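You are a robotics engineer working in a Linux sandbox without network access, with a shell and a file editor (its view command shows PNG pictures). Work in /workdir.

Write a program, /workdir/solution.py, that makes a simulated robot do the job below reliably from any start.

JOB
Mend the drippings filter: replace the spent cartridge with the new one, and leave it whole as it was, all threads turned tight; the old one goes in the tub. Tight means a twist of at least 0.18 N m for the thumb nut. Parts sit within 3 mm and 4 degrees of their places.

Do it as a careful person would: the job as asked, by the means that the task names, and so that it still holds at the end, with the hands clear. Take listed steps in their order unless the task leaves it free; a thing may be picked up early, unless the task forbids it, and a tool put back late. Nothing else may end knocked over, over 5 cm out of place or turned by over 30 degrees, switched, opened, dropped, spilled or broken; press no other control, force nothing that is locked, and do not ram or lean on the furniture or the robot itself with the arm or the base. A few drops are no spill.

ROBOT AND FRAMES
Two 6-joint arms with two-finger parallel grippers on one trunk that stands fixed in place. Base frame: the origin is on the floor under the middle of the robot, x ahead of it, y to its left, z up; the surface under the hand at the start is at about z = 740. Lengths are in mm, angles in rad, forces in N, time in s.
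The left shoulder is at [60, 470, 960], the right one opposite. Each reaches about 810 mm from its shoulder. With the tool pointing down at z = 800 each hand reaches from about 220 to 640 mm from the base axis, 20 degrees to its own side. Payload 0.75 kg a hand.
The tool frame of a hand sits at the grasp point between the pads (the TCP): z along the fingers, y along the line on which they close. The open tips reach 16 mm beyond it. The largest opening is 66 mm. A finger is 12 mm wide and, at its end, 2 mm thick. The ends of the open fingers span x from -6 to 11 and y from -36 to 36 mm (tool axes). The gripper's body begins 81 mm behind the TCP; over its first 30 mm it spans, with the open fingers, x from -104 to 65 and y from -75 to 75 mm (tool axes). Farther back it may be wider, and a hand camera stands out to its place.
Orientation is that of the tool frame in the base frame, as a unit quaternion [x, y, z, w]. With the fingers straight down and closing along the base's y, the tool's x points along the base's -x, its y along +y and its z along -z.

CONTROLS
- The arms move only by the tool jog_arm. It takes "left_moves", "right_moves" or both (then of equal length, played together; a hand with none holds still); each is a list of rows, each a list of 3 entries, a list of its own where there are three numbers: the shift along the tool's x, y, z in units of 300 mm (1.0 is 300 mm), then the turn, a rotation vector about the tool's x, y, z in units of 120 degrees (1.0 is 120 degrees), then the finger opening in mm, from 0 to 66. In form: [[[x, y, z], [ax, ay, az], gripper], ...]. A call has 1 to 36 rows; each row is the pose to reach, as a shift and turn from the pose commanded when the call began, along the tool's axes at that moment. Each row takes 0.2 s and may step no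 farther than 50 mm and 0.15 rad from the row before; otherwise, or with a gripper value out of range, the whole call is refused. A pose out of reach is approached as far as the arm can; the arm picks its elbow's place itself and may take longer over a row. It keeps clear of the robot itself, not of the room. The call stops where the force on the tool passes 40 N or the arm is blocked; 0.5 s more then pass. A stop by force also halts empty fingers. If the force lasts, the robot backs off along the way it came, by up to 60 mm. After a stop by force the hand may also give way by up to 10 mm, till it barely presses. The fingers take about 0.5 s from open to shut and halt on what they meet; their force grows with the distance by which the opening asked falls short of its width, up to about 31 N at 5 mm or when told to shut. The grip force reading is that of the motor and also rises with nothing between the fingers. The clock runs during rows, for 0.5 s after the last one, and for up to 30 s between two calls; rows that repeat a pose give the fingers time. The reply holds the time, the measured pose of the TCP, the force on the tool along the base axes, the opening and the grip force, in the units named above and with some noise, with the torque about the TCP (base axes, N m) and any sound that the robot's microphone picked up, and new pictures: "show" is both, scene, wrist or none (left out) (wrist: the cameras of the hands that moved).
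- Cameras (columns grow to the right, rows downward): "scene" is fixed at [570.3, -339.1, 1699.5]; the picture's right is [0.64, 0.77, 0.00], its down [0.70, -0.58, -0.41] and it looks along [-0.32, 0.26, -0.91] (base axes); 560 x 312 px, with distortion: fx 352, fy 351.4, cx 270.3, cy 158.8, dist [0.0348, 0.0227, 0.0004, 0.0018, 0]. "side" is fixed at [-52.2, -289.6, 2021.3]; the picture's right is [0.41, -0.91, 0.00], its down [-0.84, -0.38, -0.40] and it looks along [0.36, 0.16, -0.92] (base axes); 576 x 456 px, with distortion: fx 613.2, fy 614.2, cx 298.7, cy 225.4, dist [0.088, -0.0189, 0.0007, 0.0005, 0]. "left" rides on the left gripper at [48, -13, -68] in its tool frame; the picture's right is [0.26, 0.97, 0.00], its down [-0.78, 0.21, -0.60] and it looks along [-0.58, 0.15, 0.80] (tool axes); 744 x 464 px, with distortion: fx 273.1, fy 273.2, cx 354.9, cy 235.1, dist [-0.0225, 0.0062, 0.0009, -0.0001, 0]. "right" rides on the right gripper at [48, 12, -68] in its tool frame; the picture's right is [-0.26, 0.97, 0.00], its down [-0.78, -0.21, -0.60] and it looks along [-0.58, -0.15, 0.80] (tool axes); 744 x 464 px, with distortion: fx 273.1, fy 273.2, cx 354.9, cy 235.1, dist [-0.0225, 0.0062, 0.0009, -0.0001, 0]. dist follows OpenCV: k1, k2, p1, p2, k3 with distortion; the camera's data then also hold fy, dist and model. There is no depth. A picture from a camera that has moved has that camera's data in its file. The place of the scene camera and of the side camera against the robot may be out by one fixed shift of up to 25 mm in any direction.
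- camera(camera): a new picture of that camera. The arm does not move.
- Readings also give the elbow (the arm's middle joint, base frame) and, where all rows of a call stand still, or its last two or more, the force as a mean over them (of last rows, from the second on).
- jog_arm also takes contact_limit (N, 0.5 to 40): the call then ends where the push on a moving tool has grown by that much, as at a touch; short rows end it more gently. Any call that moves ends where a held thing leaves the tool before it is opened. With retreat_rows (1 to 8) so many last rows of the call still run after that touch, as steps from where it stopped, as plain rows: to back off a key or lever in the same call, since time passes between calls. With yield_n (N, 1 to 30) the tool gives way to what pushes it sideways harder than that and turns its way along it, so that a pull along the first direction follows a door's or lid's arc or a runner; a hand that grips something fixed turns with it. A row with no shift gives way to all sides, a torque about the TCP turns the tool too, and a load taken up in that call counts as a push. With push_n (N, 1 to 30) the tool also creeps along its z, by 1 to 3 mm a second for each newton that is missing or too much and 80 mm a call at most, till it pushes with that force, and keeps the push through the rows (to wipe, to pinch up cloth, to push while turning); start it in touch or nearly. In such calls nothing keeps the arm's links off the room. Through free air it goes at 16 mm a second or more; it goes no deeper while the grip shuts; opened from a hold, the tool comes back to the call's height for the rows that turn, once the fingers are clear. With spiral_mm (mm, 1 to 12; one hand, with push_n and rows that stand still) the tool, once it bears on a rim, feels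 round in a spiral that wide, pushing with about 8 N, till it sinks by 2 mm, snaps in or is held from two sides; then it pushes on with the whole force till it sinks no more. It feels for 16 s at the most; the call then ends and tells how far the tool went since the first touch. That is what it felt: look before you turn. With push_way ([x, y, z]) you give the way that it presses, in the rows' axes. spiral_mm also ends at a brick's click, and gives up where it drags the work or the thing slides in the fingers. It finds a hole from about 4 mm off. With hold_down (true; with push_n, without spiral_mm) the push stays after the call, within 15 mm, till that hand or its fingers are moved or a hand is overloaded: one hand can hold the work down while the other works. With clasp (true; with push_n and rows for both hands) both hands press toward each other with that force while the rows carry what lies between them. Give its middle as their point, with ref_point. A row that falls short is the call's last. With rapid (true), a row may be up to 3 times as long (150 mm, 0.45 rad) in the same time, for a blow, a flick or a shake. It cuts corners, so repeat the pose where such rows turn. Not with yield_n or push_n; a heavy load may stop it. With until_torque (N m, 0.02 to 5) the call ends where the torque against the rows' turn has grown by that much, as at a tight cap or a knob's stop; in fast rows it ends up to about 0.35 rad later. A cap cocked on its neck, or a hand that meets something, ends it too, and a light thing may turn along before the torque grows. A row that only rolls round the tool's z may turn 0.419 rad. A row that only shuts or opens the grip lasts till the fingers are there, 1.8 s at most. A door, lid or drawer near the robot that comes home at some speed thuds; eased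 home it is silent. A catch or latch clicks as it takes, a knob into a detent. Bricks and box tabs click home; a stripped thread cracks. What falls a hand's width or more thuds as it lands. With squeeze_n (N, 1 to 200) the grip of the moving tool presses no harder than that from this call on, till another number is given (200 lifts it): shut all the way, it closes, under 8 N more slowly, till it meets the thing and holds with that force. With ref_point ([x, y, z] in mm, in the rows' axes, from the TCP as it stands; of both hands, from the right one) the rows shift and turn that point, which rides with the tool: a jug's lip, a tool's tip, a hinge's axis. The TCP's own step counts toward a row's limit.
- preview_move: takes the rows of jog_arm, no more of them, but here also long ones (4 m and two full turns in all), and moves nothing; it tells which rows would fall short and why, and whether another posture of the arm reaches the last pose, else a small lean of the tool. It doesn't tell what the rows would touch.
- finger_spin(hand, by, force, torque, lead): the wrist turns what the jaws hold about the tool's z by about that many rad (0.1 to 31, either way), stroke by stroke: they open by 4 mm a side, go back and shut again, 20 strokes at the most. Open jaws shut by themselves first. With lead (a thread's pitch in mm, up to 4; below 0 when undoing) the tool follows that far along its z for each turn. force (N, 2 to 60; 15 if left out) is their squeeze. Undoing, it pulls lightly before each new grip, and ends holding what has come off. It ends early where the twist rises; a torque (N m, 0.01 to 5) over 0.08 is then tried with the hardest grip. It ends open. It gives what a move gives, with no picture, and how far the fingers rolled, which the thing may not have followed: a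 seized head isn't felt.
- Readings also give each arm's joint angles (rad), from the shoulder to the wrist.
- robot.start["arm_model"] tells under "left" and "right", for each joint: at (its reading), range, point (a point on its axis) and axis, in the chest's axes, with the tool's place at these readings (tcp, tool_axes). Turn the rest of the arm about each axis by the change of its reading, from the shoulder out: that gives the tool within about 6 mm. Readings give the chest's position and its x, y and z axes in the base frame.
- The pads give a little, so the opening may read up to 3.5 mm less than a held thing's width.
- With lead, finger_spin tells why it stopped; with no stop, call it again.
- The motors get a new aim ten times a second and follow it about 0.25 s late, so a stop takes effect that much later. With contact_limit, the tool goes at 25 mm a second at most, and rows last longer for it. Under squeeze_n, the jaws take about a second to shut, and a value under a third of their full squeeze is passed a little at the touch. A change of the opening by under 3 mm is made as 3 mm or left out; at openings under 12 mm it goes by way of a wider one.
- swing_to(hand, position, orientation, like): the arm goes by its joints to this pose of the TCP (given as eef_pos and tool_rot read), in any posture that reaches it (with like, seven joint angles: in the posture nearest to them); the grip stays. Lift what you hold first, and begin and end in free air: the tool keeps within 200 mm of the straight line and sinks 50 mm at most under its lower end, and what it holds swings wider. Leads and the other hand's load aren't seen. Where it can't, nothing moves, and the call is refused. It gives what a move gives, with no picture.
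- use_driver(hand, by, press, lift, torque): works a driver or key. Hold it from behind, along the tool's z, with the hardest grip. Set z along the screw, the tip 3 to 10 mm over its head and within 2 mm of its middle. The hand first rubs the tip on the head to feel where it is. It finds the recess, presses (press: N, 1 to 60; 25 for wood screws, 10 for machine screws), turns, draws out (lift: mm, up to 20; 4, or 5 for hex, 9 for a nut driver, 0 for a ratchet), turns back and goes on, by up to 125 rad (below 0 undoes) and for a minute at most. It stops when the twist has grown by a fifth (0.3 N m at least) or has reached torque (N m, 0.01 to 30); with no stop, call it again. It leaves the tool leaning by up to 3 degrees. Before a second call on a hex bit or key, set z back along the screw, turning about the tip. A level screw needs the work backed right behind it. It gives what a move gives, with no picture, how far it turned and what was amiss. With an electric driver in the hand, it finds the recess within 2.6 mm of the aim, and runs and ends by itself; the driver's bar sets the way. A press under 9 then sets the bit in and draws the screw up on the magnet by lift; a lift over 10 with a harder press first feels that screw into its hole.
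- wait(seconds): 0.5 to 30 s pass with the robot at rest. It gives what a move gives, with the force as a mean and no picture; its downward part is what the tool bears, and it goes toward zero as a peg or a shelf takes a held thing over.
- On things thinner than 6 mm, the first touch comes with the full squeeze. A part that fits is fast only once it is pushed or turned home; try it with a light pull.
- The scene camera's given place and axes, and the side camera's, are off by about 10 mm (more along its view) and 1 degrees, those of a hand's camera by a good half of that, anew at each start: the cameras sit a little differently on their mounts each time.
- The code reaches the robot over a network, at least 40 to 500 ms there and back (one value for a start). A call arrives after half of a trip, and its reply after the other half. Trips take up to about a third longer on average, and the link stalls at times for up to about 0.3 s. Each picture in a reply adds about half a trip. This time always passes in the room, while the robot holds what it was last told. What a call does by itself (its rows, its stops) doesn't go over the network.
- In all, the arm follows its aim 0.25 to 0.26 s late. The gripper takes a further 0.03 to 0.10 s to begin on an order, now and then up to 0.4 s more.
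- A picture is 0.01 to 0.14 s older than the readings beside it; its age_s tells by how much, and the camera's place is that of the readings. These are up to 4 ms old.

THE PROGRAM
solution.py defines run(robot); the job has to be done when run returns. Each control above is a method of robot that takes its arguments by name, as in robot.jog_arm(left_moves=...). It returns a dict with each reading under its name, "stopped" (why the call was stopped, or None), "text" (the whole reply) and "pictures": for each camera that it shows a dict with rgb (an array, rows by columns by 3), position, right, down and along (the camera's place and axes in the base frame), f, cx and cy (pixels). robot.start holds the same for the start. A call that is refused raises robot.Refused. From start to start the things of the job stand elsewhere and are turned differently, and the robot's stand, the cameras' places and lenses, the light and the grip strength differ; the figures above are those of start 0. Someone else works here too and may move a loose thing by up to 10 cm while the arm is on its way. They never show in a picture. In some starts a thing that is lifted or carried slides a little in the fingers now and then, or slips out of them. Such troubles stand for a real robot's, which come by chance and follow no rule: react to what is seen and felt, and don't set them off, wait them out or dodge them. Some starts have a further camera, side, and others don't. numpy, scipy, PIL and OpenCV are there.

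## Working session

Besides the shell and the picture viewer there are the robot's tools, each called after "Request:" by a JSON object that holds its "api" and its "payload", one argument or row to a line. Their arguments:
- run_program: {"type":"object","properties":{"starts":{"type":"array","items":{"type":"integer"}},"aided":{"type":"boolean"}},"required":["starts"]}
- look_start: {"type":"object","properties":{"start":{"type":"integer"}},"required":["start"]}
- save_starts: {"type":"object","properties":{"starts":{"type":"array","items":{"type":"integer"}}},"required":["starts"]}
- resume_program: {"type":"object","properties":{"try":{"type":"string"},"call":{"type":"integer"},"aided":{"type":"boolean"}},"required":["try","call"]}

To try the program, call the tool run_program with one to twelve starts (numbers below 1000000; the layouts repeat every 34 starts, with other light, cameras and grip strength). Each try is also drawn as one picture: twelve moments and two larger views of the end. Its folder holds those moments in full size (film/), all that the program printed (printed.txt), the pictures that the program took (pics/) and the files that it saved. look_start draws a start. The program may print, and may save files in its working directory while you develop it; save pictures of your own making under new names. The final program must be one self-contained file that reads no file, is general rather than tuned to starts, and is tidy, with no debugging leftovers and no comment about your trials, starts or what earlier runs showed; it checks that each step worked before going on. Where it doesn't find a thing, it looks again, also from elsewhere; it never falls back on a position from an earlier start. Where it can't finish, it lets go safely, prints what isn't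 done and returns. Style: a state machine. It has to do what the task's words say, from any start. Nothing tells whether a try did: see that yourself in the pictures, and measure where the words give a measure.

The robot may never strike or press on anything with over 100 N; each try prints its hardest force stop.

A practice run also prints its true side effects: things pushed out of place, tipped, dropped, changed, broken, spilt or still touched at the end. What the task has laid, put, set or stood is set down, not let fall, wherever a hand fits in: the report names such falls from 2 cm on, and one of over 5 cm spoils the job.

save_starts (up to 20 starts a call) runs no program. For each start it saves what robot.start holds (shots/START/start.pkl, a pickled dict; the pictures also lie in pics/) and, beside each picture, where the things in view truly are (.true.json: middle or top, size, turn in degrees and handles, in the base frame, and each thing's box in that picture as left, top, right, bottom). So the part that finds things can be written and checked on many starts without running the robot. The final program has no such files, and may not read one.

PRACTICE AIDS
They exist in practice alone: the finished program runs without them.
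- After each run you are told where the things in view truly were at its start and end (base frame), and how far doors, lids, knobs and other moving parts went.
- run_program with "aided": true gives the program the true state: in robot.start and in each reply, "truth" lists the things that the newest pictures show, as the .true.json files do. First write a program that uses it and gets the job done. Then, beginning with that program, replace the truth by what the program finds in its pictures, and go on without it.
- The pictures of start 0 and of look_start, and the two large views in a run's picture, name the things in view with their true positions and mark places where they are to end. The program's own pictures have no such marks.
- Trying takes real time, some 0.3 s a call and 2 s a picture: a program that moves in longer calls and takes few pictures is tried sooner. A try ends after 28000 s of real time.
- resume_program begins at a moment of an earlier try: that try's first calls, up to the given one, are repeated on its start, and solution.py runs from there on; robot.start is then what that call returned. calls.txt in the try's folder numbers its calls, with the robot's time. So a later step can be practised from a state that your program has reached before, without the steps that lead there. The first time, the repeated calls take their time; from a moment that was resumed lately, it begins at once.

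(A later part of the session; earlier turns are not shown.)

```bash
cd /workdir; cat src/40_world.py
```

```text
# ------------------------------------------------------------------ the work place, and ways through it

class Where(Enum):
    FILTER = auto()
    TABLE = auto()
    TUB = auto()
    HAND = auto()
    LOST = auto()


@dataclass
class Move:
    """One carry of a part: by which arm, how the tool is turned at both ends, and where to."""
    part: Part
    arm: Arm
    lean: float
    pick_yaw: float
    to: Where
    foot: np.ndarray
    put_yaw: float


HOVER = 42.0
RELAY_COST = 5.0


def hand_points(opening):
    """Points on the hull of the fingers, the camera, the gripper's body and the wrist, in the tool's frame."""
    fingers = [(x, side * (opening / 2 + y), z) for side in (-1, 1) for x, y, z in
               ((-4, 3, 16), (10, 3, 16), (-14, 16, -15), (16, 16, -15), (-26, 25, -45), (26, 25, -45))]
    cross = [(x, y) for x in (-104, -70, -35, 0, 35, 65) for y in (-75, -40, 0, 40, 75) if abs(x) < 40 or abs(y) < 50]
    body = [(x, y, z) for x, y in cross for z in (-81, -150)]
    wrist = [(x, y, -200) for x in (-45, 45) for y in (-45, 45)]
    return np.array(fingers + [(68, -35, -55), (68, 35, -55)] + body + wrist, float)


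def foot_points(part, place):
    return np.vstack([ring(place, part.radius, 12), ring(place, part.radius / 2, 12), place.p])


class World:
    """What is known of the table and the things on it."""

    def __init__(self):
        self.table = TABLE_ABOUT
        self.filter = self.tub = self.leaflet = self.bare = None
        self.where = {part: Where.FILTER for part in (SPENT, DISC, NUT, SLEEVE, BASKET, LID)} | {NEW: Where.LOST}
        self.places = {}
        self.rise, self.tight, self.nut_free = 0.0, True, False

    def parts(self, where):
        return [part for part in self.where if self.where[part] is where]

    def lose(self, part):
        self.places[part], self.where[part] = self.place(part), Where.LOST

    def last_seen(self, thing):
        if thing is Where.FILTER:
            return self.filter.p
        if thing is Where.TUB:
            return self.tub
        return np.r_[self.places[thing].p[:2], self.table] if thing in self.places else None

    def seat(self, part):
        return part.seat + self.rise * (part is NUT)

    def place(self, part):
        return self.filter.raised(self.seat(part)) if self.where[part] is Where.FILTER else self.places[part]

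    def top(self, without=None):
        """The filter's height over the crock's step."""
        return max([ROD_TIP] + [self.seat(part) + part.height for part in self.parts(Where.FILTER) if part is not without])

    def filter_shape(self):
        """The filter as it stands, without the edges of the parts that have play on the rod."""
        shape = CROCK + SEAL
        for part in self.parts(Where.FILTER):
            raised = part.shape.raised(self.seat(part))
            shape += raised.bulk() if part.on_rod else raised
        return shape

    def hiding(self, without=None):
        """Shapes and places of all that can hide a part."""
        things = [(part.shape, self.place(part)) for part in self.parts(Where.FILTER) + self.parts(Where.TABLE)
                  if part is not without]
        return things + [(CROCK, self.filter)]

    def room(self, points, ignore=()):
        """How far points are from everything on the table, but for the things to ignore."""
        posts = [(self.places[part].p, part.radius, part.height) for part in self.parts(Where.TABLE) if part not in ignore]
        if Where.FILTER not in ignore:
            posts += [(self.filter.p, 64, 0), (self.filter.p, 20, ROD_TIP)]
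            posts += [(self.filter.p, part.radius, self.seat(part) + part.height) for part in self.parts(Where.FILTER)]
        if self.tub is not None and Where.TUB not in ignore:
            posts.append((self.tub, TUB_RADIUS, TUB_HEIGHT - TUB_FLOOR))
        x, y, z = np.moveaxis(points, -1, 0)
        room = np.full(x.shape, 200.0)
        for foot, radius, height in posts:
            room = np.minimum(room, np.maximum(np.hypot(x - foot[0], y - foot[1]) - radius, z - foot[2] - height))
        if self.leaflet is not None:
            x, y, z = np.moveaxis((points - self.leaflet.p) @ self.leaflet.R, -1, 0)
            before = (z * LEAFLET_BACK - x * LEAFLET_HEIGHT) / math.hypot(LEAFLET_BACK, LEAFLET_HEIGHT)
            room = np.minimum(room, np.max([before, np.abs(y) - LEAFLET_HALF, z - LEAFLET_HEIGHT], 0) - 8)
        return room

    def route(self, arm, goal, load, low):
        """Frames from the tool to a goal: the straight or the low way, raised where the hand or its load needs room."""
        frames = [arm.tool] + between(arm.tool, goal, 25, 8)
        if low:
            frames = [frame.shifted((min(frames[0].p[2], goal.p[2]) - frame.p[2]) * UP) for frame in frames]
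        along = np.linalg.norm([(frame.p - goal.p)[:2] for frame in frames], axis=1)
        ramps = 1.2 * np.maximum(np.abs(along - along[:, None]) - 26, 0)
        for _ in range(2):
            lifts = np.max([self.headroom(arm, frame, load) for frame in frames] - ramps, 1)
            frames = [arm.eased(frame.shifted(lift * UP)) for frame, lift in zip(frames, lifts)]
        return frames + [goal]

    def headroom(self, arm, frame, load):
        """How far a frame has to be raised for the hand and its load to be clear."""
        lifts = np.arange(0, 330, 8.0)
        points = frame.p + np.vstack([hand_points(arm.gap), load]) @ frame.R.T + lifts[:, None, None] * UP
        room = np.minimum(self.room(points), points[..., 2] - self.table).min(1)
        return lifts[np.argmax(np.minimum(room, 20))]

    # choosing arm, lean, turn and parking spot

    def site(self, part, arm, lean, where, feet):
        """For each place of a part's foot: the cost of the best grasp there, and that grasp's yaw."""
        lift = self.top(part) - part.seat + 4 if where is Where.FILTER else 0
        if where is Where.FILTER and part.on_rod:
            lift = ROD_TIP - part.seat + 3
        hull, costs, yaws = hand_points(part.opening), [], []
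        for offset in part.yaws:
            yaws.append(arm.azimuth(feet) + arm.side * offset)
            tool = part.grasp(feet, pointing(yaws[-1], lean), arm.side)
            cost = np.maximum(arm.chain.strain(tool), arm.chain.strain(tool.shifted(lift * UP))) + (offset / 70) ** 2
            near = np.isfinite(cost)
            points = tool.p[near, None] + hull @ tool.R[near].transpose(0, 2, 1)
            room = self.room(points, (part, where)).min(1)
            cost[near] += np.where(room < 4, np.inf, beyond(35 - room, 10))
            costs.append(cost + (lean / 25) ** 2)
        best = np.argmin(costs, 0), np.arange(len(feet))
        return np.array(costs)[best], np.array(yaws)[best]

    def spots(self, part):
        """Places on the table where a part could stand, and what speaks against each."""
        grid = level_grid(self.table)
        patch = disc_of(part.radius + 15).astype(np.float32)
        clutter = cv2.filter2D(1.0 - self.bare.astype(np.float32), -1, patch / patch.sum())
        feet, clutter = grid[::4, ::4].reshape(-1, 3), clutter[::4, ::4].ravel()
        outline = feet[:, None] + foot_points(part, Axis(np.zeros(3), UP))
        room = np.minimum(self.room(outline, (part,)), self.room(outline - 60 * UP, (part,))).min(1)
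        cost = 25 * clutter + beyond(45 - room, 12) + np.linalg.norm(feet - self.filter.p, axis=1) / 400
        wanted = [self.places[other].p for other in (NEW, SPENT) if other is not part and self.where[other] is Where.TABLE]
        for foot in wanted + [self.tub] * (self.where[SPENT] is not Where.TUB):
            apart = np.linalg.norm((feet - foot)[:, :2], axis=1) - part.radius
            cost += beyond((160 if part.height > 60 else 80) - apart, 12)
        if part.shallow:
            way = feet[:, None] + np.linspace(0, 1, 16)[:, None] * (self.filter.p - feet)[:, None] * [1, 1, 0]
            cost += beyond(part.radius + 15 - self.room(way, (part, Where.FILTER)).min(1), 20)
        usable = (room > 15) & (clutter < 0.3) & (feet[:, 0] > 280 + part.radius / 2) & (np.abs(feet[:, 1]) < 500 - part.radius)
        return feet[usable], cost[usable]

    def plan(self, part, to, arms, last_move):
        """The best next move of a part: straight to where it is to go, or else onto the table on the way there."""
        source = self.where[part]
        home = Where.TUB if part is SPENT else Where.FILTER
        end = self.tub if home is Where.TUB else self.filter.at(part.seat)
        feet, against = self.spots(part)
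        holds = [(arm, lean) for arm in arms for lean in part.leans]
        stops = [self.site(part, *hold, Where.TABLE, feet) for hold in holds]
        ends = [self.site(part, *hold, home, end[None]) for hold in holds]
        onward = np.min([stop[0] + final[0] for stop, final in zip(stops, ends)], 0)
        options = []
        for (arm, lean), stop, final in zip(holds, stops, ends):
            if source is not Where.HAND:
                (first,), (yaw,) = self.site(part, arm, lean, source, self.place(part).p[None])
                first += 0.5 * (last_move is None or arm is not last_move.arm)
            else:
                first, yaw = 0 if (arm, lean) == (last_move.arm, last_move.lean) else np.inf, last_move.pick_yaw
            if to is not Where.TABLE:
                options.append((first + final[0][0], Move(part, arm, lean, yaw, to, end, final[1][0])))
            if len(feet):
                total = first + stop[0] + against + onward + RELAY_COST
                k = total.argmin()
                options.append((total[k], Move(part, arm, lean, yaw, Where.TABLE, feet[k], stop[1][k])))
        cost, move = min(options, key=lambda option: option[0], default=(np.inf, None))
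        return move if np.isfinite(cost) else None

    def make_room(self, part, arms, last_move):
        """A move that takes the nearest other part on the table out of the way of one that can't be got at."""
        others = [other for other in self.parts(Where.TABLE) if other is not part]
        apart = [np.linalg.norm((self.places[other].p - self.place(part).p)[:2]) - other.radius for other in others]
        return self.plan(others[np.argmin(apart)], Where.TABLE, arms, last_move) if min(apart, default=np.inf) < 130 else None
```

```bash
cd /workdir; sed -n 1,420p src/50_job.py
```

```text
# ------------------------------------------------------------------ the job

class State(Enum):
    SURVEY = auto()
    CHOOSE = auto()
    SEARCH = auto()
    APPROACH = auto()
    UNSCREW = auto()
    GRASP = auto()
    SET_DOWN = auto()
    MOUNT = auto()
    RELEASE = auto()
    TIGHTEN = auto()
    RECOVER = auto()
    FINISH = auto()
    GIVE_UP = auto()
    DONE = auto()


class Stopped(Exception):
    """The robot broke off a move, or the fingers don't hold what they should."""


ASSEMBLY = (NEW, DISC, NUT, SLEEVE, BASKET, LID)
MOST_SETBACKS, MOST_REPEATS = 30, 5
STROKE, THREAD_PITCH, SPIN_HEIGHT, SPIN_OPENING = 2.6, 1.0, 18.5, 42
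SLIPPING_SQUEEZE, FULL_SQUEEZE = 16, 200
TIGHT, AMPLE = 0.26, 0.33  # twists as read, with the wrist's friction in them
OVER_ALL = 275.0           # the fingers' height over the table that clears whatever stands on it


class Job:
    """The state machine. Each state is a method that returns the next state."""

    def __init__(self, robot):
        self.link = Link(robot)
        self.arms = [Arm(self.link, name) for name in ("left", "right")]
        self.world = World()
        self.arm = None       # the arm that is out over the table
        self.move = None      # the carry under way
        self.held = None      # the carried part's place in the tool's frame
        self.missing = None   # the filter or the tub, while it isn't where it was
        self.redo = None      # a part that has to come off the filter again
        self.setbacks = []
        self.failure = None   # why the job is being given up

    def run(self):
        state = State.SURVEY
        while state is not State.DONE:
            state = self.step(state)

    def step(self, state):
        try:
            return getattr(self, state.name.lower())()
        except (Stopped, self.link.robot.Refused) as trouble:
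            return self.setback(str(trouble), State.RECOVER)

    def setback(self, why, state=State.CHOOSE):
        self.setbacks.append(why)
        too_often = self.setbacks.count(why) > MOST_REPEATS or len(self.setbacks) > MOST_SETBACKS
        return State.GIVE_UP if too_often or self.failure else state

    def lose(self, thing):
        if thing in (Where.FILTER, Where.TUB):
            self.missing = thing
        else:
            self.world.lose(thing)
        return self.setback(f"the {thing.name.lower()} isn't where it was")

    # moving

    def go(self, *goals, **options):
        if not self.arm.go(*goals, **options):
            raise Stopped(self.link.state["stopped"])
        self.check_hold()

    def holds(self):
        part = self.move.part
        return abs(self.arm.gap - part.width) < min(4, 0.6 * part.width)

    def check_hold(self):
        if self.held and not self.holds():
            raise Stopped(f"the {self.move.part.name} left the fingers")

    def travel(self, goal):
        load = foot_points(self.move.part, self.held) if self.held else np.zeros((0, 3))
        self.go(*self.world.route(self.arm, self.arm.eased(goal), load, bool(self.held) and self.move.part.shallow))

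    def rise(self, by, step=20):
        self.go(self.arm.eased(self.arm.tool.shifted(by * UP)), step=step)

    def close_in(self, goal):
        """Brings the open fingers down round a part, from right over it."""
        arm = self.arm
        above = arm.tool.p[2] - goal.p[2]
        if above > 5:
            arm.settle(arm.reachable(goal.shifted(above * UP)), 2.5, height=4, tries=3)
            self.go(arm.reachable(goal), step=10)
        arm.settle(arm.reachable(goal), 0.9, tries=3)

    def use(self, arm):
        """Gives the table to one arm, or to none."""
        if self.arm is not None and self.arm is not arm:
            self.arm.opening = 66
            self.travel(self.arm.rest)
        self.arm = arm

    def let_go(self):
        """Opens the fingers and draws them straight up."""
        self.arm.relax()
        self.arm.grip(self.move.part.opening)
        self.held = None
        self.rise(HOVER)

    def grasping(self, place, yaw):
        """The tool's frame that takes the part at a place."""
        grasp = self.move.part.grasp(np.zeros(3), pointing(yaw, self.move.lean), self.arm.side)
        return Frame(place.p, swing(UP, place.a)) @ grasp

    def holding(self, place):
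        """The tool's frame that has the held part at a place."""
        R = pointing(self.move.put_yaw, self.move.lean)
        R = swing(R @ self.held.a, place.a) @ R
        return self.arm.reachable(Frame(place.p - R @ self.held.p, R), self.held.p)

    def height_over(self, place):
        return ((self.arm.tool @ self.held).p - place.p) @ place.a

    def lower(self, place, step, lowest):
        """Lowers the held part toward a place, step by step, till it bears on something; gives its height then."""
        asked = self.height_over(place)
        while asked > lowest and self.height_over(place) - asked < 4:
            asked, before = max(asked - step, lowest), self.arm.push
            self.go(self.holding(place.raised(asked)), step=6, free=False)
            if self.arm.push > max(15, before + 8):
                break
        return self.height_over(place)

    # seeing

    def carried(self):
        return [(self.move.part.shape, self.arm.tool @ self.held)] if self.held else []

    def see_filter(self, view, within):
        world = self.world
        fit = locate(world.filter_shape(), Axis(world.filter.p, UP), view, within, 1.2, self.carried())
        if fit.good:
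            world.filter = fit.place
        return fit.good

    def see(self, part, view, within):
        """Finds a part anew near its known place, and gives what is amiss: the part, the filter under it, or nothing."""
        world = self.world
        mounted = world.where[part] is Where.FILTER
        if mounted and not self.see_filter(view, within):
            return Where.FILTER
        expected = world.place(part) if mounted else Axis(world.place(part).p, UP)
        fit = locate(part.shape, expected, view, (3, 2.5) if mounted else within, 1.2, world.hiding(part))
        if not fit.good:
            return part
        world.places[part] = fit.place
        if part is NUT and mounted:
            world.rise = (fit.place.p - world.filter.p) @ world.filter.a - NUT.seat
        return None

    def see_held(self, view):
        """Measures how the part sits in the fingers."""
        tool = self.arm.tool
        fit = locate(self.move.part.shape, tool @ self.held, view, (5, 5), 1.5)
        if fit.good:
            self.held = tool.inverse() @ fit.place
        return fit.good

    def spot(self, shape, views, level, others, taken):
        """Where the views agree on a shape that stands on a level, away from the places that are taken."""
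        fits = [fit for view in views for fit in scan(shape, view, level, others)
                if fit.sure and all(np.linalg.norm((fit.place.p - foot)[:2]) > 25 for foot in taken)]
        votes = [sum(other.share - 0.4 for other in fits if np.linalg.norm(other.place.p - fit.place.p) < 20)
                 + fit.count / 1e4 for fit in fits]
        return fits[np.argmax(votes)].place if fits else None

    def spot_part(self, part, views):
        world = self.world
        taken = [world.places[other].p for other in world.parts(Where.TABLE) + world.parts(Where.TUB)]
        place = self.spot(part.shape, views, world.table, world.hiding(), taken + [world.filter.p])
        if place:
            in_tub = world.tub is not None and np.linalg.norm(place.p - world.tub) < 55
            world.where[part], world.places[part] = Where.TUB if in_tub else Where.TABLE, place
        return bool(place)

    # SURVEY: the cameras' mounts, the arms' errors, and what is where

    def survey(self):
        world, shots, sightings = self.world, [], []

        def shoot(frame):
            self.go(frame)
            shots.append((self.arm, self.arm.q, self.arm.look()))
            return shots[-1][2]

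        for self.arm in self.arms:
            self.go(self.arm.rest)
        for self.arm in self.arms:
            self.calibrate()
            for frame in self.arm.overviews():
                view = shoot(frame)
                world.filter = world.filter or find_whole_filter(view)
                if world.filter:
                    break
            self.go(self.arm.rest)
        for self.arm in self.arms if world.filter else ():
            for yaw, lean, far in ((35, 15, 200), (0, 0, 160), (-35, 15, 200)):
                frame = self.arm.lookout(world.filter.p + (LID.entry + 10) * UP, yaw, lean, far)
                step = frame and find_whole_filter(shoot(frame))
                if step:
                    world.filter = step
                    sightings.append((self.arm, self.arm.q, self.arm.tool.inverse() @ step))
            self.go(self.arm.rest)
        self.arm = None
        if not sightings:
            world.filter = None
            return self.setback("the filter wasn't found", State.SURVEY)
        world.filter = fit_joint_errors(self.arms, sightings)
        for arm, q, view in shots:
            view.frame = arm.true_tool(q, arm.errors) @ arm.mount
        views = [view for _, _, view in shots]
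        world.table = world.filter.p[2] - STEP_HEIGHT
        world.bare = find_bare_table(views, world.table)
        world.leaflet = find_leaflet(views, world.table)
        world.tub = find_tub(views, world.table, world.hiding())
        self.missing = Where.TUB if world.tub is None else None
        self.spot_part(NEW, views)
        return State.CHOOSE

    def calibrate(self):
        arm = self.arm
        for yaw in (25, 0, 50):
            self.go(Frame(np.array([270, 290 * arm.side, 1090.0]), pointing(-yaw * arm.side)))
            shots = [(arm.grip(opening), arm.picture()) for opening in (44, 66)]
            arm.mount, share = find_mount(NOMINAL_MOUNT[arm.name], [(picture, gap) for gap, picture in shots[::-1]])
            if share > 0.8:
                break

    # CHOOSE: the next part, and how to carry it

    def next_step(self):
        world = self.world
        if self.held and (self.missing or self.redo or self.failure):
            return self.move.part, Where.TABLE
        if self.redo and world.where[self.redo] is Where.FILTER:
            return self.redo, Where.TABLE
        if world.where[SPENT] is Where.FILTER:
            part = self.move.part if self.held else max(world.parts(Where.FILTER), key=lambda part: part.seat + part.height)
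            return part, Where.TUB if part is SPENT else Where.TABLE
        if world.where[SPENT] is not Where.TUB:
            return SPENT, Where.TUB
        for part in ASSEMBLY:
            if world.where[part] is not Where.FILTER or (part is NUT and not world.tight):
                return part, Where.FILTER
        return None, None

    def choose(self):
        world = self.world
        if world.bare is None:
            return State.SURVEY
        if not self.held and (self.missing or world.parts(Where.LOST)):
            return State.SEARCH
        part, to = self.next_step()
        if part is None:
            return State.FINISH
        move = world.plan(part, to, self.arms, self.move)
        if move is None:
            move = None if self.held else world.make_room(part, self.arms, self.move)
            if self.setback(f"the {part.name} is out of reach") is State.GIVE_UP or move is None:
                return State.GIVE_UP
        self.move = move
        return self.put_state() if self.held else State.APPROACH

    def put_state(self):
        return State.MOUNT if self.move.to is Where.FILTER else State.SET_DOWN

    # SEARCH: for what has been moved or dropped, first round its last place and then all over the table

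    def search(self):
        world = self.world
        thing = self.missing or world.parts(Where.LOST)[0]
        views = []
        for arm, frame in self.lookouts(world.last_seen(thing)):
            if self.arm is not None and self.arm.tool.p[2] < world.table + OVER_ALL - 10:
                self.rise(world.table + OVER_ALL - self.arm.tool.p[2], step=35)
            self.use(arm)
            arm.opening = 66
            frame = frame.shifted(max(0, world.table + OVER_ALL - frame.p[2]) * UP)
            self.travel(frame.shifted(world.headroom(arm, frame, np.zeros((0, 3))) * UP))
            views.append(arm.look())
            if len(views) > 1 and self.recognise(thing, views[-3:]):
                return State.CHOOSE
        return self.setback(f"the {thing.name.lower()} wasn't found")

    def lookouts(self, point):
        arms = self.arms if point is None else sorted(self.arms, key=lambda arm: np.linalg.norm(point - arm.chain.shoulder))
        for arm in arms:
            near = [arm.lookout(point, yaw, 0, 380) for yaw in (25, -25, 0) if point is not None]
            for frame in near + arm.overviews():
                if frame:
                    yield arm, frame

    def recognise(self, thing, views):
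        world = self.world
        if thing is Where.TUB:
            tub = find_tub(views, world.table, world.hiding())
            world.tub, self.missing = (world.tub, thing) if tub is None else (tub, None)
            return tub is not None
        if thing is Where.FILTER:
            place = self.spot(world.filter_shape(), views, world.table + STEP_HEIGHT, (), ())
            world.filter, self.missing = (place, None) if place else (world.filter, thing)
            return bool(place)
        if self.spot_part(thing, views):
            return True
        seat = world.filter.raised(world.seat(thing))
        if any(locate(thing.shape, seat, view, (8, 5), 1.2, world.hiding()).sure for view in views):
            world.where[thing] = Where.FILTER
        return world.where[thing] is Where.FILTER

    # APPROACH: the open fingers come down round the part, guided by the hand's camera

    def approach(self):
        world, move = self.world, self.move
        part, arm = move.part, move.arm
        self.use(arm)
        arm.opening = part.opening
        if move.to is Where.FILTER and not part.on_rod:
            self.travel(self.grasping(world.filter.raised(part.entry + 25), move.put_yaw))
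            if not self.see_filter(arm.look(), (18, 12)):
                return self.lose(Where.FILTER)
        self.travel(self.grasping(world.place(part), move.pick_yaw).shifted(HOVER * UP))
        amiss = self.see(part, arm.look(), (20, 12))
        if not amiss:
            self.go(arm.reachable(self.grasping(world.places[part].raised(16), move.pick_yaw)), step=15)
            amiss = self.see(part, arm.look(), (5, 5))
        if amiss:
            return self.lose(amiss)
        if part is NUT and world.where[NUT] is Where.FILTER:
            if move.to is Where.FILTER:
                return State.TIGHTEN
            if not world.nut_free:
                return State.UNSCREW
        return State.GRASP

    # UNSCREW and TIGHTEN: strokes of the last joint, with the nut pressed down so that the crock stays put

    def take_nut(self, roll, squeeze, inward=0.0):
        """Grips the nut with the last joint at an angle; the nut lies so many mm toward the pads' middle."""
        arm, world = self.arm, self.world
        arm.grip(SPIN_OPENING)
        arm.roll(roll)
        R = swing(arm.tool.R[:, 2], -UP) @ arm.tool.R
        self.close_in(Frame(world.filter.p + (world.seat(NUT) + SPIN_HEIGHT) * UP - inward * R[:, 0], R))
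        arm.grip(0, squeeze)
        if not self.holds():
            raise Stopped("the fingers missed the thumb nut")
        return arm.q

    def count_turn(self, turned):
        self.world.rise = np.clip(self.world.rise + turned * THREAD_PITCH / (2 * np.pi), 0, NUT_TRAVEL)

    def ease_nut(self):
        """After a stroke: checks where the crock stands, and takes the strain out of the joints."""
        self.see_filter(self.arm.look(), (8, 3))
        self.arm.relax()

    def leave_nut(self):
        self.arm.grip(NUT.opening)
        self.arm.roll(0)
        self.rise(HOVER / 2)

    def unscrew(self):
        arm, world = self.arm, self.world
        for _ in range(math.ceil((NUT_TRAVEL - world.rise + 1.2) / THREAD_PITCH * np.pi / STROKE)):
            arm.press(self.take_nut(-STROKE, FULL_SQUEEZE), 7)
            if world.rise < 1.5:
                arm.roll(0.6 - STROKE, 0.1)
            world.tight = False
            arm.roll(STROKE)
            self.count_turn(2 * STROKE)
            self.ease_nut()
        self.leave_nut()
        world.nut_free = True
        return State.APPROACH

    def tighten(self):
        arm, world = self.arm, self.world
        world.nut_free = resists = False
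        while world.rise > (1.5 if resists else 0):
            arm.press(self.take_nut(STROKE, SLIPPING_SQUEEZE), 6)
            resists = arm.roll(-STROKE, 0.41 if world.rise > 1.5 else 0.25, until_torque=0.1)["stopped"]
            self.count_turn(min(arm.rolled - STROKE, -1.5))
            self.ease_nut()
        drawn_up = any(self.draw_up(roll) for roll in (STROKE, STROKE - 0.8, STROKE))
        self.leave_nut()
        amiss = self.see(NUT, arm.look(), (8, 5))
        if amiss:
            return self.lose(amiss)
        world.tight = drawn_up and world.rise < 2
        if not world.tight and world.rise > 3.5:
            self.redo = NUT
        return State.CHOOSE if world.tight else self.setback("the thumb nut doesn't come tight")

    def draw_up(self, roll):
        """Turns the seated nut on in small steps, but not for long where the pads slip; True if it read tight twice."""
        arm, twist, tight, steps = self.arm, 0.0, 0, 9
        arm.press(self.take_nut(roll, FULL_SQUEEZE, 1.0), 9)
        lowest = self.world.filter.p[2] + NUT.seat + SPIN_HEIGHT - 5
        while steps and arm.rolled > -STROKE and arm.tool.p[2] > lowest:
            arm.roll(arm.rolled - (0.15 if twist < 0.12 and not tight else 0.05), 0.05, pause=3)
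            twist = arm.reading("ft_torque")[2]
            tight += twist >= TIGHT
            steps -= tight > 0
```

```bash
cd /workdir; sed -n 420,600p src/50_job.py; cat src/90_dev.py
```

```text
            steps -= tight > 0
            if tight >= (2 if twist >= AMPLE else 5):
                break
        self.ease_nut()
        return tight >= 2

    # GRASP: take hold, and lift the part clear

    def grasp(self):
        world, move, arm = self.world, self.move, self.arm
        part = move.part
        place, mounted = world.places[part], world.where[part] is Where.FILTER
        self.close_in(self.grasping(place, move.pick_yaw))
        arm.grip(0)
        if not self.holds():
            raise Stopped(f"the fingers missed the {part.name}")
        tool = arm.tool
        lift = (ROD_TIP if part.on_rod else world.top(part)) - world.seat(part) + 10 if mounted else 25
        if part is NUT and mounted:
            self.go(arm.reachable(tool.shifted(8 * place.a)), step=6, free=False)
            if (arm.tool.p - tool.p) @ place.a < 4:
                world.nut_free = False
                raise Stopped("the thumb nut is still on its thread")
        self.held = tool.inverse() @ place
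        world.where[part] = Where.HAND
        self.go(arm.reachable(tool.shifted(lift * place.a), self.held.p), step=12)
        self.see_held(arm.look())
        return self.put_state()

    # SET_DOWN, MOUNT and RELEASE

    def set_down(self):
        move = self.move
        spot = Axis(move.foot, UP)
        self.travel(self.holding(spot.raised(60 if move.to is Where.TUB else 25)))
        view = self.arm.look()
        self.see_held(view)
        if move.to is Where.TUB and not shows_tub(view, move.foot, self.carried()):
            return self.lose(Where.TUB)
        self.go(self.holding(spot.raised(8)), step=15)
        self.lower(spot, 5, -28)
        return State.RELEASE

    def mount(self):
        world, arm, part = self.world, self.arm, self.move.part
        seat = part.seat + NUT_TRAVEL * (part is NUT)
        self.travel(self.holding(world.filter.raised(max(world.top(), part.entry) + 18)))
        view = arm.look()
        self.see_held(view)
        if part.on_rod and not self.see_filter(view, (18, 12)):
            return self.lose(Where.FILTER)
        for _ in range(3):
            self.line_up()
            arm.nudge(self.holding(world.filter.raised(max(part.entry - 4, seat))), self.held.p, 0.6)
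            height = self.lower(world.filter.raised(seat), 11, -8)
            if -4.5 < height < min(4.5, 0.55 * (part.entry - seat)):
                if not part.on_rod:
                    arm.settle(self.holding(world.filter.raised(seat + height + 1)), 0.6, self.held.p, 1.2)
                return State.RELEASE
        self.go(self.holding(world.filter.raised(max(world.top(), part.entry) + 18)), step=12)
        self.redo = part
        return self.setback(f"the {part.name} doesn't go on")

    def line_up(self):
        """Brings the held part just over what guides it, and onto the filter's axis."""
        world, arm, part = self.world, self.arm, self.move.part

        def goal():
            return self.holding(world.filter.raised(part.entry + 4))

        self.go(goal(), step=12)
        for _ in range(3):
            arm.settle(goal(), 0.5, self.held.p, tries=4)
            self.check_hold()
            view = arm.look()
            self.see_held(view)
            if part.on_rod or part is SLEEVE:
                self.see_filter(view, (4, 4))
            if np.linalg.norm(arm.miss(goal(), self.held.p)[:2]) < 0.8:
                break

    def release(self):
        world, move, arm = self.world, self.move, self.arm
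        part = move.part
        self.check_hold()
        world.places[part], world.where[part], self.redo = arm.tool @ self.held, move.to, None
        if part is NUT:
            world.rise, world.nut_free = NUT_TRAVEL, True
        self.let_go()
        if self.failure:
            return State.GIVE_UP
        aimed = world.place(part)
        amiss = self.see(part, arm.look(), (8, 6))
        if amiss:
            return self.lose(amiss)
        why = f"the {part.name} doesn't sit true"
        if move.to is Where.FILTER and not self.sits_true(part, aimed, 2.2 + 0.5 * self.setbacks.count(why)):
            self.redo = part
            return self.setback(why)
        return State.CHOOSE

    def sits_true(self, part, aimed, within):
        """Whether a part that has been put on is seen on the filter's axis, upright and down on its seat."""
        seen, guided = self.world.places[part], min(part.entry - part.seat, part.height)
        off = seen.at(guided) - (self.world.place(part) if part.on_rod else aimed).at(guided)
        return math.hypot(*off[:2]) < within and abs(off[2]) < within + 1 and degrees_between(seen.a, UP) < within + 1

    # RECOVER, FINISH and GIVE_UP

    def recover(self):
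        arm, world = self.arm, self.world
        if self.move is None or arm is None:
            return State.CHOOSE
        if self.held:
            arm.grip(0)
            if self.holds():
                self.rise(20)
                return State.CHOOSE
            world.places[self.move.part] = arm.tool @ self.held
            world.lose(self.move.part)
        self.let_go()
        return State.CHOOSE

    def finish(self):
        self.use(None)
        print("The new cartridge is in, the filter is whole and tight, and the spent one is in the tub.")
        return State.DONE

    def give_up(self):
        world, first = self.world, self.failure is None
        self.failure = self.failure or self.setbacks[-1]
        if first and self.held and self.holds():
            return State.CHOOSE
        try:
            if self.held and self.holds():
                self.lower(Axis(np.r_[(self.arm.tool @ self.held).p[:2], world.table], UP), 8, -10)
            if self.move and self.arm:
                self.let_go()
                self.use(None)
        except (Stopped, self.link.robot.Refused) as trouble:
            print(f"The hand couldn't be drawn back: {trouble}.")
        undone = ["the spent cartridge isn't in the tub"] * (world.where[SPENT] is not Where.TUB)
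        undone += [f"the {part.name} isn't on the filter" for part in ASSEMBLY if world.where[part] is not Where.FILTER]
        undone += ["the thumb nut isn't tight"] * (not world.tight)
        print(f"Given up, as {self.failure}. Not done: {'; '.join(undone) or 'the last check'}.")
        return State.DONE


def run(robot):
    Job(robot).run()


# ---- dev wrapper
import pickle, time, sys, traceback
class Spy:
    def __init__(s, robot):
        s.robot = robot; s.start = robot.start; s.Refused = robot.Refused; s.log = []; s.txt = []; s.job = None; s.fits = []; s.T = {}; s.snaps = []
    def say(s, *a): s.txt.append(' '.join(str(np.round(x, 2)) if isinstance(x, (np.ndarray, float)) else str(x) for x in a))
    def __getattr__(s, name):
        def call(**kw):
            r = getattr(s.robot, name)(**kw)
            h = kw.get('hand') or ('left' if 'left_moves' in kw else 'right' if 'right_moves' in kw else None)
            arms = {a.name: (a.errors.copy(), a.mount.p, a.mount.R, a.friction.copy(), a.opening, a.aim.copy(), kw) for a in s.job.arms}
            s.log.append((name, h, {**r, 'pictures': {c: {k: v for k, v in p.items() if k != 'rgb'} for c, p in (r.get('pictures') or {}).items()}}, arms))
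            if h:
                s.job.link.state.update(r)
                a = [a for a in s.job.arms if a.name == h][0]; T = a.tool
                s.say(len(s.log), h[0], ' '.join(str(len(v)) if 'moves' in k else f'{k}={v}' for k, v in kw.items()), 't', r['time_s'], np.round(T.p, 1), np.round(np.degrees(T.R[:2, 2]), 1), 'F', np.round(r[h + '_wrist_force']).astype(int), 'Tz', r[h + '_ft_torque'][2], 'roll %.2f' % a.q[5], 'gap', r[h + '_finger_gap'], r['stopped'] or '', ' '.join(l for l in r['text'].split('\n') if not l.startswith(('left_', 'right_', 'chest', 'time', 'head', 'left joints', 'right joints'))))
            if r.get('pictures'):
                for t in r.get('truth', []):
                    if 'centre' in t:
                        now = (t['centre'], t.get('yaw'), t.get('tilt'))
                        if s.T.get(t['name']) != now: s.say('      truth', t['name'], *now)
                        s.T[t['name']] = now
            return r
        return call
    def dump(s):
        pickle.dump((s.log, s.start['arm_model']), open('log2.pkl', 'wb')); pickle.dump(s.fits, open('fits.pkl', 'wb'))
        pickle.dump(s.snaps, open('snaps.pkl', 'wb'))
        open('log.txt', 'w').write('\n'.join(s.txt) + '\n')
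RESUME = EXPERIMENT = None
def plainly(x):
    if isinstance(x, Part): return ('#part', x.name)
    if isinstance(x, Where): return ('#where', x.name)
    if isinstance(x, Arm): return ('#arm', x.name)
    if isinstance(x, (Frame, Axis, Move)): return ('#' + type(x).__name__, {k: plainly(v) for k, v in vars(x).items()})
    if isinstance(x, dict): return ('#dict', [(plainly(k), plainly(v)) for k, v in x.items()])
    if isinstance(x, list): return [plainly(v) for v in x]
    return x.copy() if isinstance(x, np.ndarray) and x.size < 1000 else x
def revive(x, J):
    if isinstance(x, list): return [revive(v, J) for v in x]
    if not (isinstance(x, tuple) and x and isinstance(x[0], str) and x[0][:1] == '#'): return x
    k, v = x[0][1:], x[1]
    if k == 'part': return [p for p in ASSEMBLY + (SPENT,) if p.name == v][0]
    if k == 'where': return Where[v]
    if k == 'arm': return [a for a in J.arms if a.name == v][0]
    if k == 'dict': return {revive(a, J): revive(b, J) for a, b in v}
    return globals()[k](**{a: revive(b, J) for a, b in v.items()})
def snapshot(J):
    return plainly([{k: v for k, v in vars(o).items() if k not in ('link', 'chain', 'arms', 'world', 'step')} for o in (J, J.world, *J.arms)])
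def restore(J, g, name, call, state=None):
    n, first, snap = [s for s in pickle.loads(SNAPS[name]) if s[0] == call and state in (None, s[1])][-1 if state else 0]
    for o, d in zip((J, J.world, *J.arms), revive(snap, J)): vars(o).update(d)
    return State[first]
def run(robot):
    global locate
    np.set_printoptions(suppress=True, linewidth=200)
    g = Spy(robot); J = g.job = Job(g); plain = locate
    def flat(sh): return (sh.edges, sh.walls, sh.solids)
    def locate(shape, expected, view, within, tilt, others=(), tries=5):
        f = plain(shape, expected, view, within, tilt, others, tries); who = sys._getframe(1).f_code.co_name
        g.fits.append((len(g.log), who, flat(shape), (expected.p, expected.a), (f.place.p, f.place.a), f.share, f.count, [(flat(s), (p.p, p.a)) for s, p in others], within, tilt))
        g.say('    fit', who, 'share %.2f/%d' % (f.share, f.count), np.round(f.place.p, 1), np.round(np.degrees(f.place.a[:2]), 1), 'moved', np.round(f.place.p - expected.p, 1), '' if f.good else 'BAD')
        return f
    if RESUME: first = restore(J, g, *RESUME)
    step = J.step; t0 = time.process_time()
    def logged(state):
        m = J.move; n = len(J.setbacks); w = J.world
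        g.say('==', state.name, *((m.part.name, m.arm.name, m.lean, 'yaw %.0f %.0f' % (m.pick_yaw, m.put_yaw), m.to.name, np.round(m.foot)) if m and state.name == 'APPROACH' else (m.part.name,) if m and state.name != 'CHOOSE' else ()), 'rise %.1f' % w.rise)
        g.snaps.append((len(g.log), state.name, snapshot(J)))
        out = step(state)
        if state.name == 'SURVEY' and w.filter: g.say('== world', w.filter.p, 'tub', w.tub, 'new', w.places.get(NEW) and w.places[NEW].p, 'leaflet', w.leaflet and w.leaflet.p, *[np.degrees(a.errors) for a in J.arms])
        if len(J.setbacks) > n: g.say('== SETBACK', J.setbacks[-1]); print('setback at call', len(g.log), state.name, J.setbacks[-1])
        return out
    J.step = logged
    try:
        if RESUME and EXPERIMENT: EXPERIMENT(J, g)
        elif RESUME:
            while first is not State.DONE: first = J.step(first)
        else: J.run()
    finally: g.say('== cpu', time.process_time() - t0); g.dump(); locate = plain
```

```bash
cd /workdir; cat src/20_arm.py
```

```text
# ------------------------------------------------------------------ the arms

def pointing(yaw, lean=0.0):
    """Tool axes with the fingers down, their tips leant toward yaw and the camera behind (degrees)."""
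    return turn(np.multiply.outer(np.radians(yaw), UP)) @ turn([0, -math.radians(lean), 0]) @ np.diag([-1.0, 1.0, -1.0])


def between(a, b, step, degrees):
    """Frames on the straight way from a to b, with b as the last."""
    rotation = turn_of(a.R.T @ b.R)
    count = max(1, math.ceil(max(np.linalg.norm(b.p - a.p) / step, math.degrees(np.linalg.norm(rotation)) / degrees)))
    return [Frame(a.p + (b.p - a.p) * k / count, a.R @ turn(rotation * k / count)) for k in range(1, count + 1)]


def beyond(excess, scale):
    """A cost that sets in where a limit is passed."""
    return (np.maximum(excess, 0) / scale) ** 2


class Chain:
    """The six joints of an arm: waist, shoulder, elbow, forearm roll, wrist pitch, wrist roll."""

    def __init__(self, model, chest):
        self.used = [j for j, axis in enumerate(model["axis"]) if any(axis)]
        self.at = np.array(model["at"])[self.used]
        self.range = np.array(model["range"])[self.used]
        self.points = np.array(model["point"])[self.used] @ chest.R.T + chest.p
        self.axes = unit(np.array(model["axis"])[self.used]) @ chest.R.T
        self.tool = chest @ Frame(np.array(model["tcp"]), turn(turn_of(np.array(model["tool_axes"]).T)))
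        self.shoulder = self.points[1]
        upper = self.points[2] - self.shoulder
        self.upper, self.fore = np.linalg.norm(upper), np.linalg.norm(self.points[4] - self.points[2])
        self.hand = np.linalg.norm(self.tool.p - self.points[4])
        self.lowest = math.atan2(upper[2], np.cross(self.axes[1], UP) @ upper) + self.at[1] - self.range[1, 1]

    def links(self, q):
        """The tool's frame, and each joint's point and axis."""
        frame, points, axes = Frame(np.zeros(3), np.eye(3)), [], []
        for point, axis, R in zip(self.points, self.axes, turn(self.axes * (q - self.at)[:, None])):
            points.append(frame.p + frame.R @ point)
            axes.append(frame.R @ axis)
            frame = frame @ Frame(point - R @ point, R)
        return frame @ self.tool, np.array(points), np.array(axes)

    def forward(self, q):
        return self.links(q)[0]

    def jacobian(self, q, point=None):
        """Shift of a point that rides with the tool (the TCP if left out) and the tool's turn, per joint."""
        tool, points, axes = self.links(q)
        return np.vstack([np.cross(axes, (tool.p if point is None else point) - points).T, axes.T])

    def weight(self, q):
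        """Torque of the links' weight on each joint."""
        tool, points, axes = self.links(q)
        masses = ((2, points[1:3].mean(0), 0.8), (3, points[[2, 4]].mean(0), 0.7), (5, tool.p - 120 * tool.R[:, 2], 0.9))
        return sum(-9.81e-3 * mass * np.cross(axes, middle - points)[:, 2] * (np.arange(6) < carriers)
                   for carriers, middle, mass in masses)

    def inverse(self, goal, q):
        q = np.array(q, float)
        for _ in range(40):
            tool, points, axes = self.links(q)
            miss = np.r_[goal.p - tool.p, 200 * turn_of(goal.R @ tool.R.T)]
            if np.abs(miss).max() < 0.01:
                break
            J = np.vstack([np.cross(axes, tool.p - points).T, 200 * axes.T])
            step = np.linalg.solve(J.T @ J + 4 * np.eye(6), J.T @ miss)
            q += step * min(1, 0.3 / np.abs(step).max())
            q[2] = max(q[2], STRAIGHT_ELBOW)
        return q

    def stretch(self, tool):
        """Distance from the shoulder to the wrist."""
        return np.linalg.norm(tool.p - self.hand * tool.R[..., 2] - self.shoulder, axis=-1)

    def spare(self, tool):
        """How many degrees the shoulder has left to its limit, and the wrist to being straight."""
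        reach = tool.p - self.hand * tool.R[..., 2] - self.shoulder
        stretch, out = np.linalg.norm(reach, axis=-1), unit(reach * [1, 1, 0])
        rise = np.arcsin(reach[..., 2] / stretch)
        bend = np.arccos(np.clip(stretch / (self.upper + self.fore), 0, 1))
        dip = np.arctan2(-tool.R[..., 2, 2], (tool.R[..., 2] * out).sum(-1))
        return np.degrees(rise + bend - self.lowest), np.degrees(rise - bend + dip)

    def strain(self, tool):
        """How awkward tool frames are: infinite where the elbow, the shoulder or the wrist would be at its end."""
        stretch, (shoulder, wrist) = self.stretch(tool), self.spare(tool)
        cost = beyond(stretch - 540, 30) + beyond(stretch - FULL_STRETCH, 2)
        cost += beyond(10 - shoulder, 5) + beyond(35 - wrist, 10)
        return np.where((stretch > FULL_STRETCH + 16) | (shoulder < 3.5) | (wrist < 18), np.inf, cost)


STRAIGHT_ELBOW = 0.27
EASY_STRETCH, FULL_STRETCH = 590, 600.5
JOINT_STEP = np.array([0.08, 0.06, 0.08, 0.12, 0.12, 0.14])
JOINT_STILL = np.radians([0.03, 0.06, 0.06, 0.1, 0.08, 0.15])
JOINT_SCATTER = np.radians([0.13, 0.25, 0.35, 0.15, 0.25, 0.2])
JOINT_GIVE = np.radians([0.3, 0.19, 0.25, 1.2, 1.0, 5.0])
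NOMINAL_MOUNT = {"left": Frame(np.array([47.6, -12.5, -67.8]), turn(turn_of(np.array(
                     [[0.2565, 0.9665, 0], [-0.7755, 0.2058, -0.597], [-0.577, 0.1531, 0.8022]]).T))),
                 "right": Frame(np.array([47.6, 12.5, -67.8]), turn(turn_of(np.array(
                     [[-0.2565, 0.9665, 0], [-0.7755, -0.2058, -0.597], [-0.577, -0.1531, 0.8022]]).T)))}


class Link:
    """The robot and its newest readings."""

    def __init__(self, robot):
        self.robot, self.state = robot, dict(robot.start)

    def call(self, control, **arguments):
        reply = getattr(self.robot, control)(**arguments)
        self.state.update(reply)
        return reply


class Arm:
    """One arm, moved in true base coordinates: it allows for its joints' reading errors, sag and friction."""

    def __init__(self, link, name):
        self.link, self.name = link, name
        self.side = 1 if name == "left" else -1
        axes = turn(turn_of(np.array(link.state["chest axes"]).T))
        self.chain = Chain(link.state["arm_model"][name], Frame(np.array(link.state["chest position"], float), axes))
        self.mount = NOMINAL_MOUNT[name]
        self.errors = np.zeros(6)
        self.opening = 66.0
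        self.undo = -np.sign(self.chain.axes[5] @ self.chain.tool.R[:, 2])
        self.rest = Frame(np.array([240, 380 * self.side, 1090.0]), pointing(-15 * self.side))
        self.friction = np.zeros((2, 6))
        self.doubt = np.diag(np.r_[np.zeros(6), [0.002] * 6, [0.001] * 6] ** 2)
        self.find_aim()

    # readings

    def reading(self, what):
        return self.link.state[f"{self.name}_{what}"]

    @property
    def q(self):
        """The joints' readings, sharpened by the finer reading of the tool's position."""
        q = np.array(self.reading("joint angles"))[self.chain.used]
        J = np.vstack([self.chain.jacobian(q)[:3] / 0.1, np.eye(6) / 0.0006])
        miss = np.r_[(self.reading("eef_pos") - self.chain.forward(q).p) / 0.1, np.zeros(6)]
        return q + np.linalg.lstsq(J, miss, rcond=None)[0]

    @property
    def gap(self):
        return self.reading("finger_gap")

    @property
    def push(self):
        """The upward force on the tool, with the joints' friction in it."""
        return self.reading("wrist_force")[2]

    @property
    def tool(self):
        return self.true_tool(self.q, self.errors)

    def true_tool(self, q, errors):
        return self.chain.forward(q + errors + self.bend(q))

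    def joints_for(self, tool, seed):
        q = self.chain.inverse(tool, seed + self.errors)
        return q - self.errors - self.bend(q)

    def bend(self, q):
        """How far the hand's weight bends the wrist beyond its readings."""
        return self.chain.weight(q) * [0, 0, 0, 0.017, 0.017, 0]

    def azimuth(self, point):
        way = point - self.chain.shoulder
        return np.degrees(np.arctan2(way[..., 1], way[..., 0]))

    def eased(self, tool):
        """A frame in free air brought into easy reach, by leaning the fingers in or out or else by drawing back."""
        out = unit((tool.p - self.chain.shoulder) * [1, 1, 0])
        outward = turn(np.cross(out, UP) * 0.02)
        for _ in range(90):
            too_far, too_straight = self.chain.stretch(tool) > EASY_STRETCH, self.chain.spare(tool)[1] < 20
            if too_far and (too_straight or tool.R[:, 2] @ out > 0.55):
                tool = tool.shifted(-5 * out)
            elif too_far or too_straight:
                tool = Frame(tool.p, (outward if too_far else outward.T) @ tool.R)
            else:
                break
        return tool

    def reachable(self, tool, tip=np.zeros(3)):
        """A frame leant outward about a point that rides with the tool, by as little as brings it within reach."""
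        pivot = tool.p + tool.R @ tip
        lean = max(0, self.chain.stretch(tool) - FULL_STRETCH) / self.chain.hand
        R = turn(np.cross(unit((pivot - self.chain.shoulder) * [1, 1, 0]), UP) * lean)
        return Frame(pivot + R @ (tool.p - pivot), R @ tool.R)

    # seeing

    def picture(self):
        return self.send([self.aim], show="wrist")["pictures"][self.name]

    def view_of(self, picture):
        tool = self.tool
        view = View(picture, tool @ self.mount)
        for side in (-1, 1):
            for body in FINGER_BODIES:
                view.hide(finger_points(body, self.gap, side) @ tool.R.T + tool.p)
        return view

    def look(self):
        return self.view_of(self.picture())

    def facing(self, point, yaw, lean, far):
        """The tool frame from which the camera sees a point between the fingers, far mm off."""
        R = pointing(yaw, lean)
        return Frame(point - unit(R @ [-48, 0, 85]) * far - R @ self.mount.p, R)

    def lookout(self, point, yaw, lean, far):
        """A frame in easy reach that faces a point, from farther off if need be; yaw counts from the arm's way."""
        while far < 420:
            frame = self.facing(point, self.azimuth(point) + yaw, lean, far)
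            if self.chain.stretch(frame) < EASY_STRETCH:
                return frame
            yaw, lean, far = 0.9 * yaw, min(lean + 3, 25), far + 10
        return None

    def overviews(self):
        """High frames that between them show this arm's half of the table."""
        return [Frame(np.array([290, 200 * self.side, 1110.0]), pointing(-yaw * self.side, 25)) for yaw in (45, 15, 75)]

    # the aim: the joint angles that the motors have been told, which the robot doesn't report

    def dead_band(self, q):
        """How far each joint's aim leads it when it turns down, and when it turns up."""
        weight = self.chain.weight(q)
        middle = -weight * np.radians([0, 0.19, 0.105, 0.8, 0.5, 0]) + self.friction[0]
        half = np.radians([0.14, 0.51 + 0.09 * abs(weight[1]), 0.44, 0.05, 0.22, 0.16]) + self.friction[1]
        return np.array([middle - half, middle + half])

    def lead(self, q, way):
        low, high = self.dead_band(q)
        return (low + high) / 2 + way * (high - low) / 2

    def find_aim(self):
        """Guesses the aim anew, after the robot has set it by itself."""
        q = self.q
        self.aim = q + self.lead(q, 0)
        spread = self.chain.jacobian(q, self.chain.shoulder) * (self.lead(q, 1) - self.lead(q, 0) + 0.003)
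        self.doubt[:6], self.doubt[:, :6] = 0, 0
        self.doubt[:6, :6] = spread @ spread.T

    def learn_aim(self, way):
        """A Kalman step on the aim and the dead bands, from where the joints that turned came to rest."""
        q, moved = self.q, way != 0
        to_joints = np.linalg.inv(self.chain.jacobian(self.aim, self.chain.shoulder))
        H = np.hstack([-to_joints, np.eye(6), np.diag(way)])[moved]
        self.doubt += np.diag(np.r_[[0.05] * 3, [1e-4] * 3, [3e-4] * 6, [1e-4] * 6] ** 2)
        spread = H @ self.doubt @ H.T + np.diag(JOINT_SCATTER[moved] ** 2)
        limit = 2.5 * np.sqrt(np.diag(spread))
        gain = self.doubt @ H.T @ np.linalg.inv(spread)
        change = gain @ np.clip((self.aim - q - self.lead(q, way))[moved], -limit, limit)
        self.doubt -= gain @ H @ self.doubt
        self.aim = self.aim + to_joints @ change[:6]
        self.friction += change[6:].reshape(2, 6)

    # moving

    def jog(self, steps, **options):
        rows = [[(step.p / 300).tolist(), (turned / math.radians(120)).tolist(), float(self.opening)]
                for step, turned in steps]
        return self.link.call("jog_arm", **{f"{self.name}_moves": rows}, **options)

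    def send(self, aims, **options):
        """Takes the joints' aims through a list of values."""
        start, frames = self.chain.forward(self.aim), []
        for aim in aims:
            frames += between(frames[-1] if frames else start, self.chain.forward(aim), 48, 8.3)
        steps = [start.inverse() @ frame for frame in frames]
        turns = [turn_of(step.R) for step in steps]
        if len(aims) > 1 and (len(frames) > 36 or np.linalg.norm(turns, axis=1).max() > 2.8):
            reply = self.send(aims[:len(aims) // 2], **options)
            return reply if reply["stopped"] else self.send(aims[len(aims) // 2:], **options)
        reply = self.jog(zip(steps, turns), **options)
        self.aim = np.array(aims[-1])
        if reply["stopped"] or "out of reach" in reply["text"]:
            self.find_aim()
        return reply

    def follow(self, frames, free=True):
        """Takes the tool through frames, with each joint's aim leading it across its dead band."""
        q = last = first = self.q
        lead, way, aims = self.aim - q, np.zeros(6), []
        for frame in frames:
            q = self.joints_for(frame, q)
            moved = np.abs(q - last) > JOINT_STILL
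            way = np.where(moved, np.sign(q - last), way)
            last = np.where(moved, q, last)
            aims.append(last + np.where(way == 0, lead, self.lead(q, way)))
            aims[-1][2] = max(aims[-1][2], STRAIGHT_ELBOW)
        reply = self.send(aims)
        if free and not reply["stopped"]:
            self.learn_aim(way * (np.abs(self.q - first) > 0.004))
        return reply

    def go(self, *goals, step=35.0, free=True):
        """Straight from frame to frame, gently at both ends; False if the robot stopped on the way."""
        fine, effort, q = [], [], self.q
        for goal in goals:
            fine += between(fine[-1] if fine else self.tool, goal, step / 4, 1.7)
        for frame in fine:
            last, q = q, self.joints_for(frame, q)
            effort.append(max(1 / 4, np.abs((q - last) / JOINT_STEP).max()))
        effort = np.cumsum(effort)
        count = math.ceil(effort[-1]) + (effort[-1] > 1)
        speed = np.minimum(1, np.minimum(np.arange(count) + 1, count - np.arange(count)) / 2)
        picks = np.searchsorted(effort, np.cumsum(speed) / speed.sum() * effort[-1] - 1e-9)
        return not self.follow([fine[k] for k in picks], free)["stopped"]

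    def miss(self, goal, tip):
        """From a point that rides with the tool to where it would be with the tool at a goal."""
        tool = self.tool
        return goal.p + goal.R @ tip - tool.p - tool.R @ tip

    def nudge(self, goal, tip, loose_z=1.5):
        """A small move by the few joints that serve best, as each joint that turns adds its scatter."""
        q, tool = self.q, self.tool
        weight = 1 / np.r_[0.3, 0.3, loose_z, np.radians([0.6, 0.6, 3])]
        J = self.chain.jacobian(q + self.errors, tool.p + tool.R @ tip) * weight[:, None]
        want = np.r_[self.miss(goal, tip), turn_of(goal.R @ tool.R.T)] * weight
        choices = []
        for moving in itertools.product((0, 1), repeat=6):
            step = np.linalg.lstsq(J * moving, want, rcond=None)[0] * moving
            choices.append((np.sum((J @ step - want) ** 2) + np.sum((0.5 * J * JOINT_SCATTER * moving) ** 2), step))
        step = min(choices[1:], key=lambda choice: choice[0])[1]
        aim = q + step + self.lead(q, np.sign(step))
        aim[2] = max(aim[2], STRAIGHT_ELBOW)
        if not self.send([aim])["stopped"]:
            self.learn_aim(np.sign(step) * (np.abs(self.q - q) > 0.002))

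    def settle(self, goal, within, tip=np.zeros(3), height=1.5, tries=6):
        """Nudges the tool till a point on it is within so many mm of its goal, level and in height."""
        for attempt in range(tries + 1):
            off = self.miss(goal, tip)
            leans = degrees_between(self.tool.R[:, 2], goal.R[:, 2])
            if math.hypot(*off[:2]) < within and abs(off[2]) < height and leans < 1.4:
                return True
            if attempt == 0 and leans >= 1.4:
                self.go(goal)
            elif attempt < tries:
                self.nudge(goal, tip, 0.3 * height / within)
        return False

    def press(self, q, newtons):
        """Holds the joints about q and bears down on what the tool touches."""
        torque = self.chain.jacobian(q)[2] * -newtons / 1000
        aim = q + JOINT_GIVE * torque + self.lead(q, np.sign(torque) * (np.abs(torque) > 0.3))
        aim[5] = self.aim[5]
        return self.send([(aim + self.aim) / 2, aim])

    def relax(self):
        """Takes the strain out of the arm, so that nothing springs when the fingers open."""
        q = self.q
        return self.send([np.r_[(q + self.lead(q, 0))[:5], self.aim[5]]])

    @property
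    def rolled(self):
        """The last joint's aim, counted the way that undoes a screw under the fingers."""
        return self.undo * self.aim[5]

    def roll(self, to, step=0.41, pause=0, **options):
        """Turns the last joint alone, and then stands still for so many rows."""
        by = to - self.rolled
        count = max(1, math.ceil(abs(by) / step))
        still = Frame(np.zeros(3), np.eye(3))
        reply = self.jog([(still, -UP * by * min(1, k / count)) for k in range(1, count + pause + 1)], **options)
        self.aim = np.r_[self.aim[:5], self.undo * to]
        if reply["stopped"]:
            self.find_aim()
        return reply

    def grip(self, opening, squeeze=200):
        self.opening = opening
        self.send([self.aim] * 2, squeeze_n=squeeze)
        return self.gap
```

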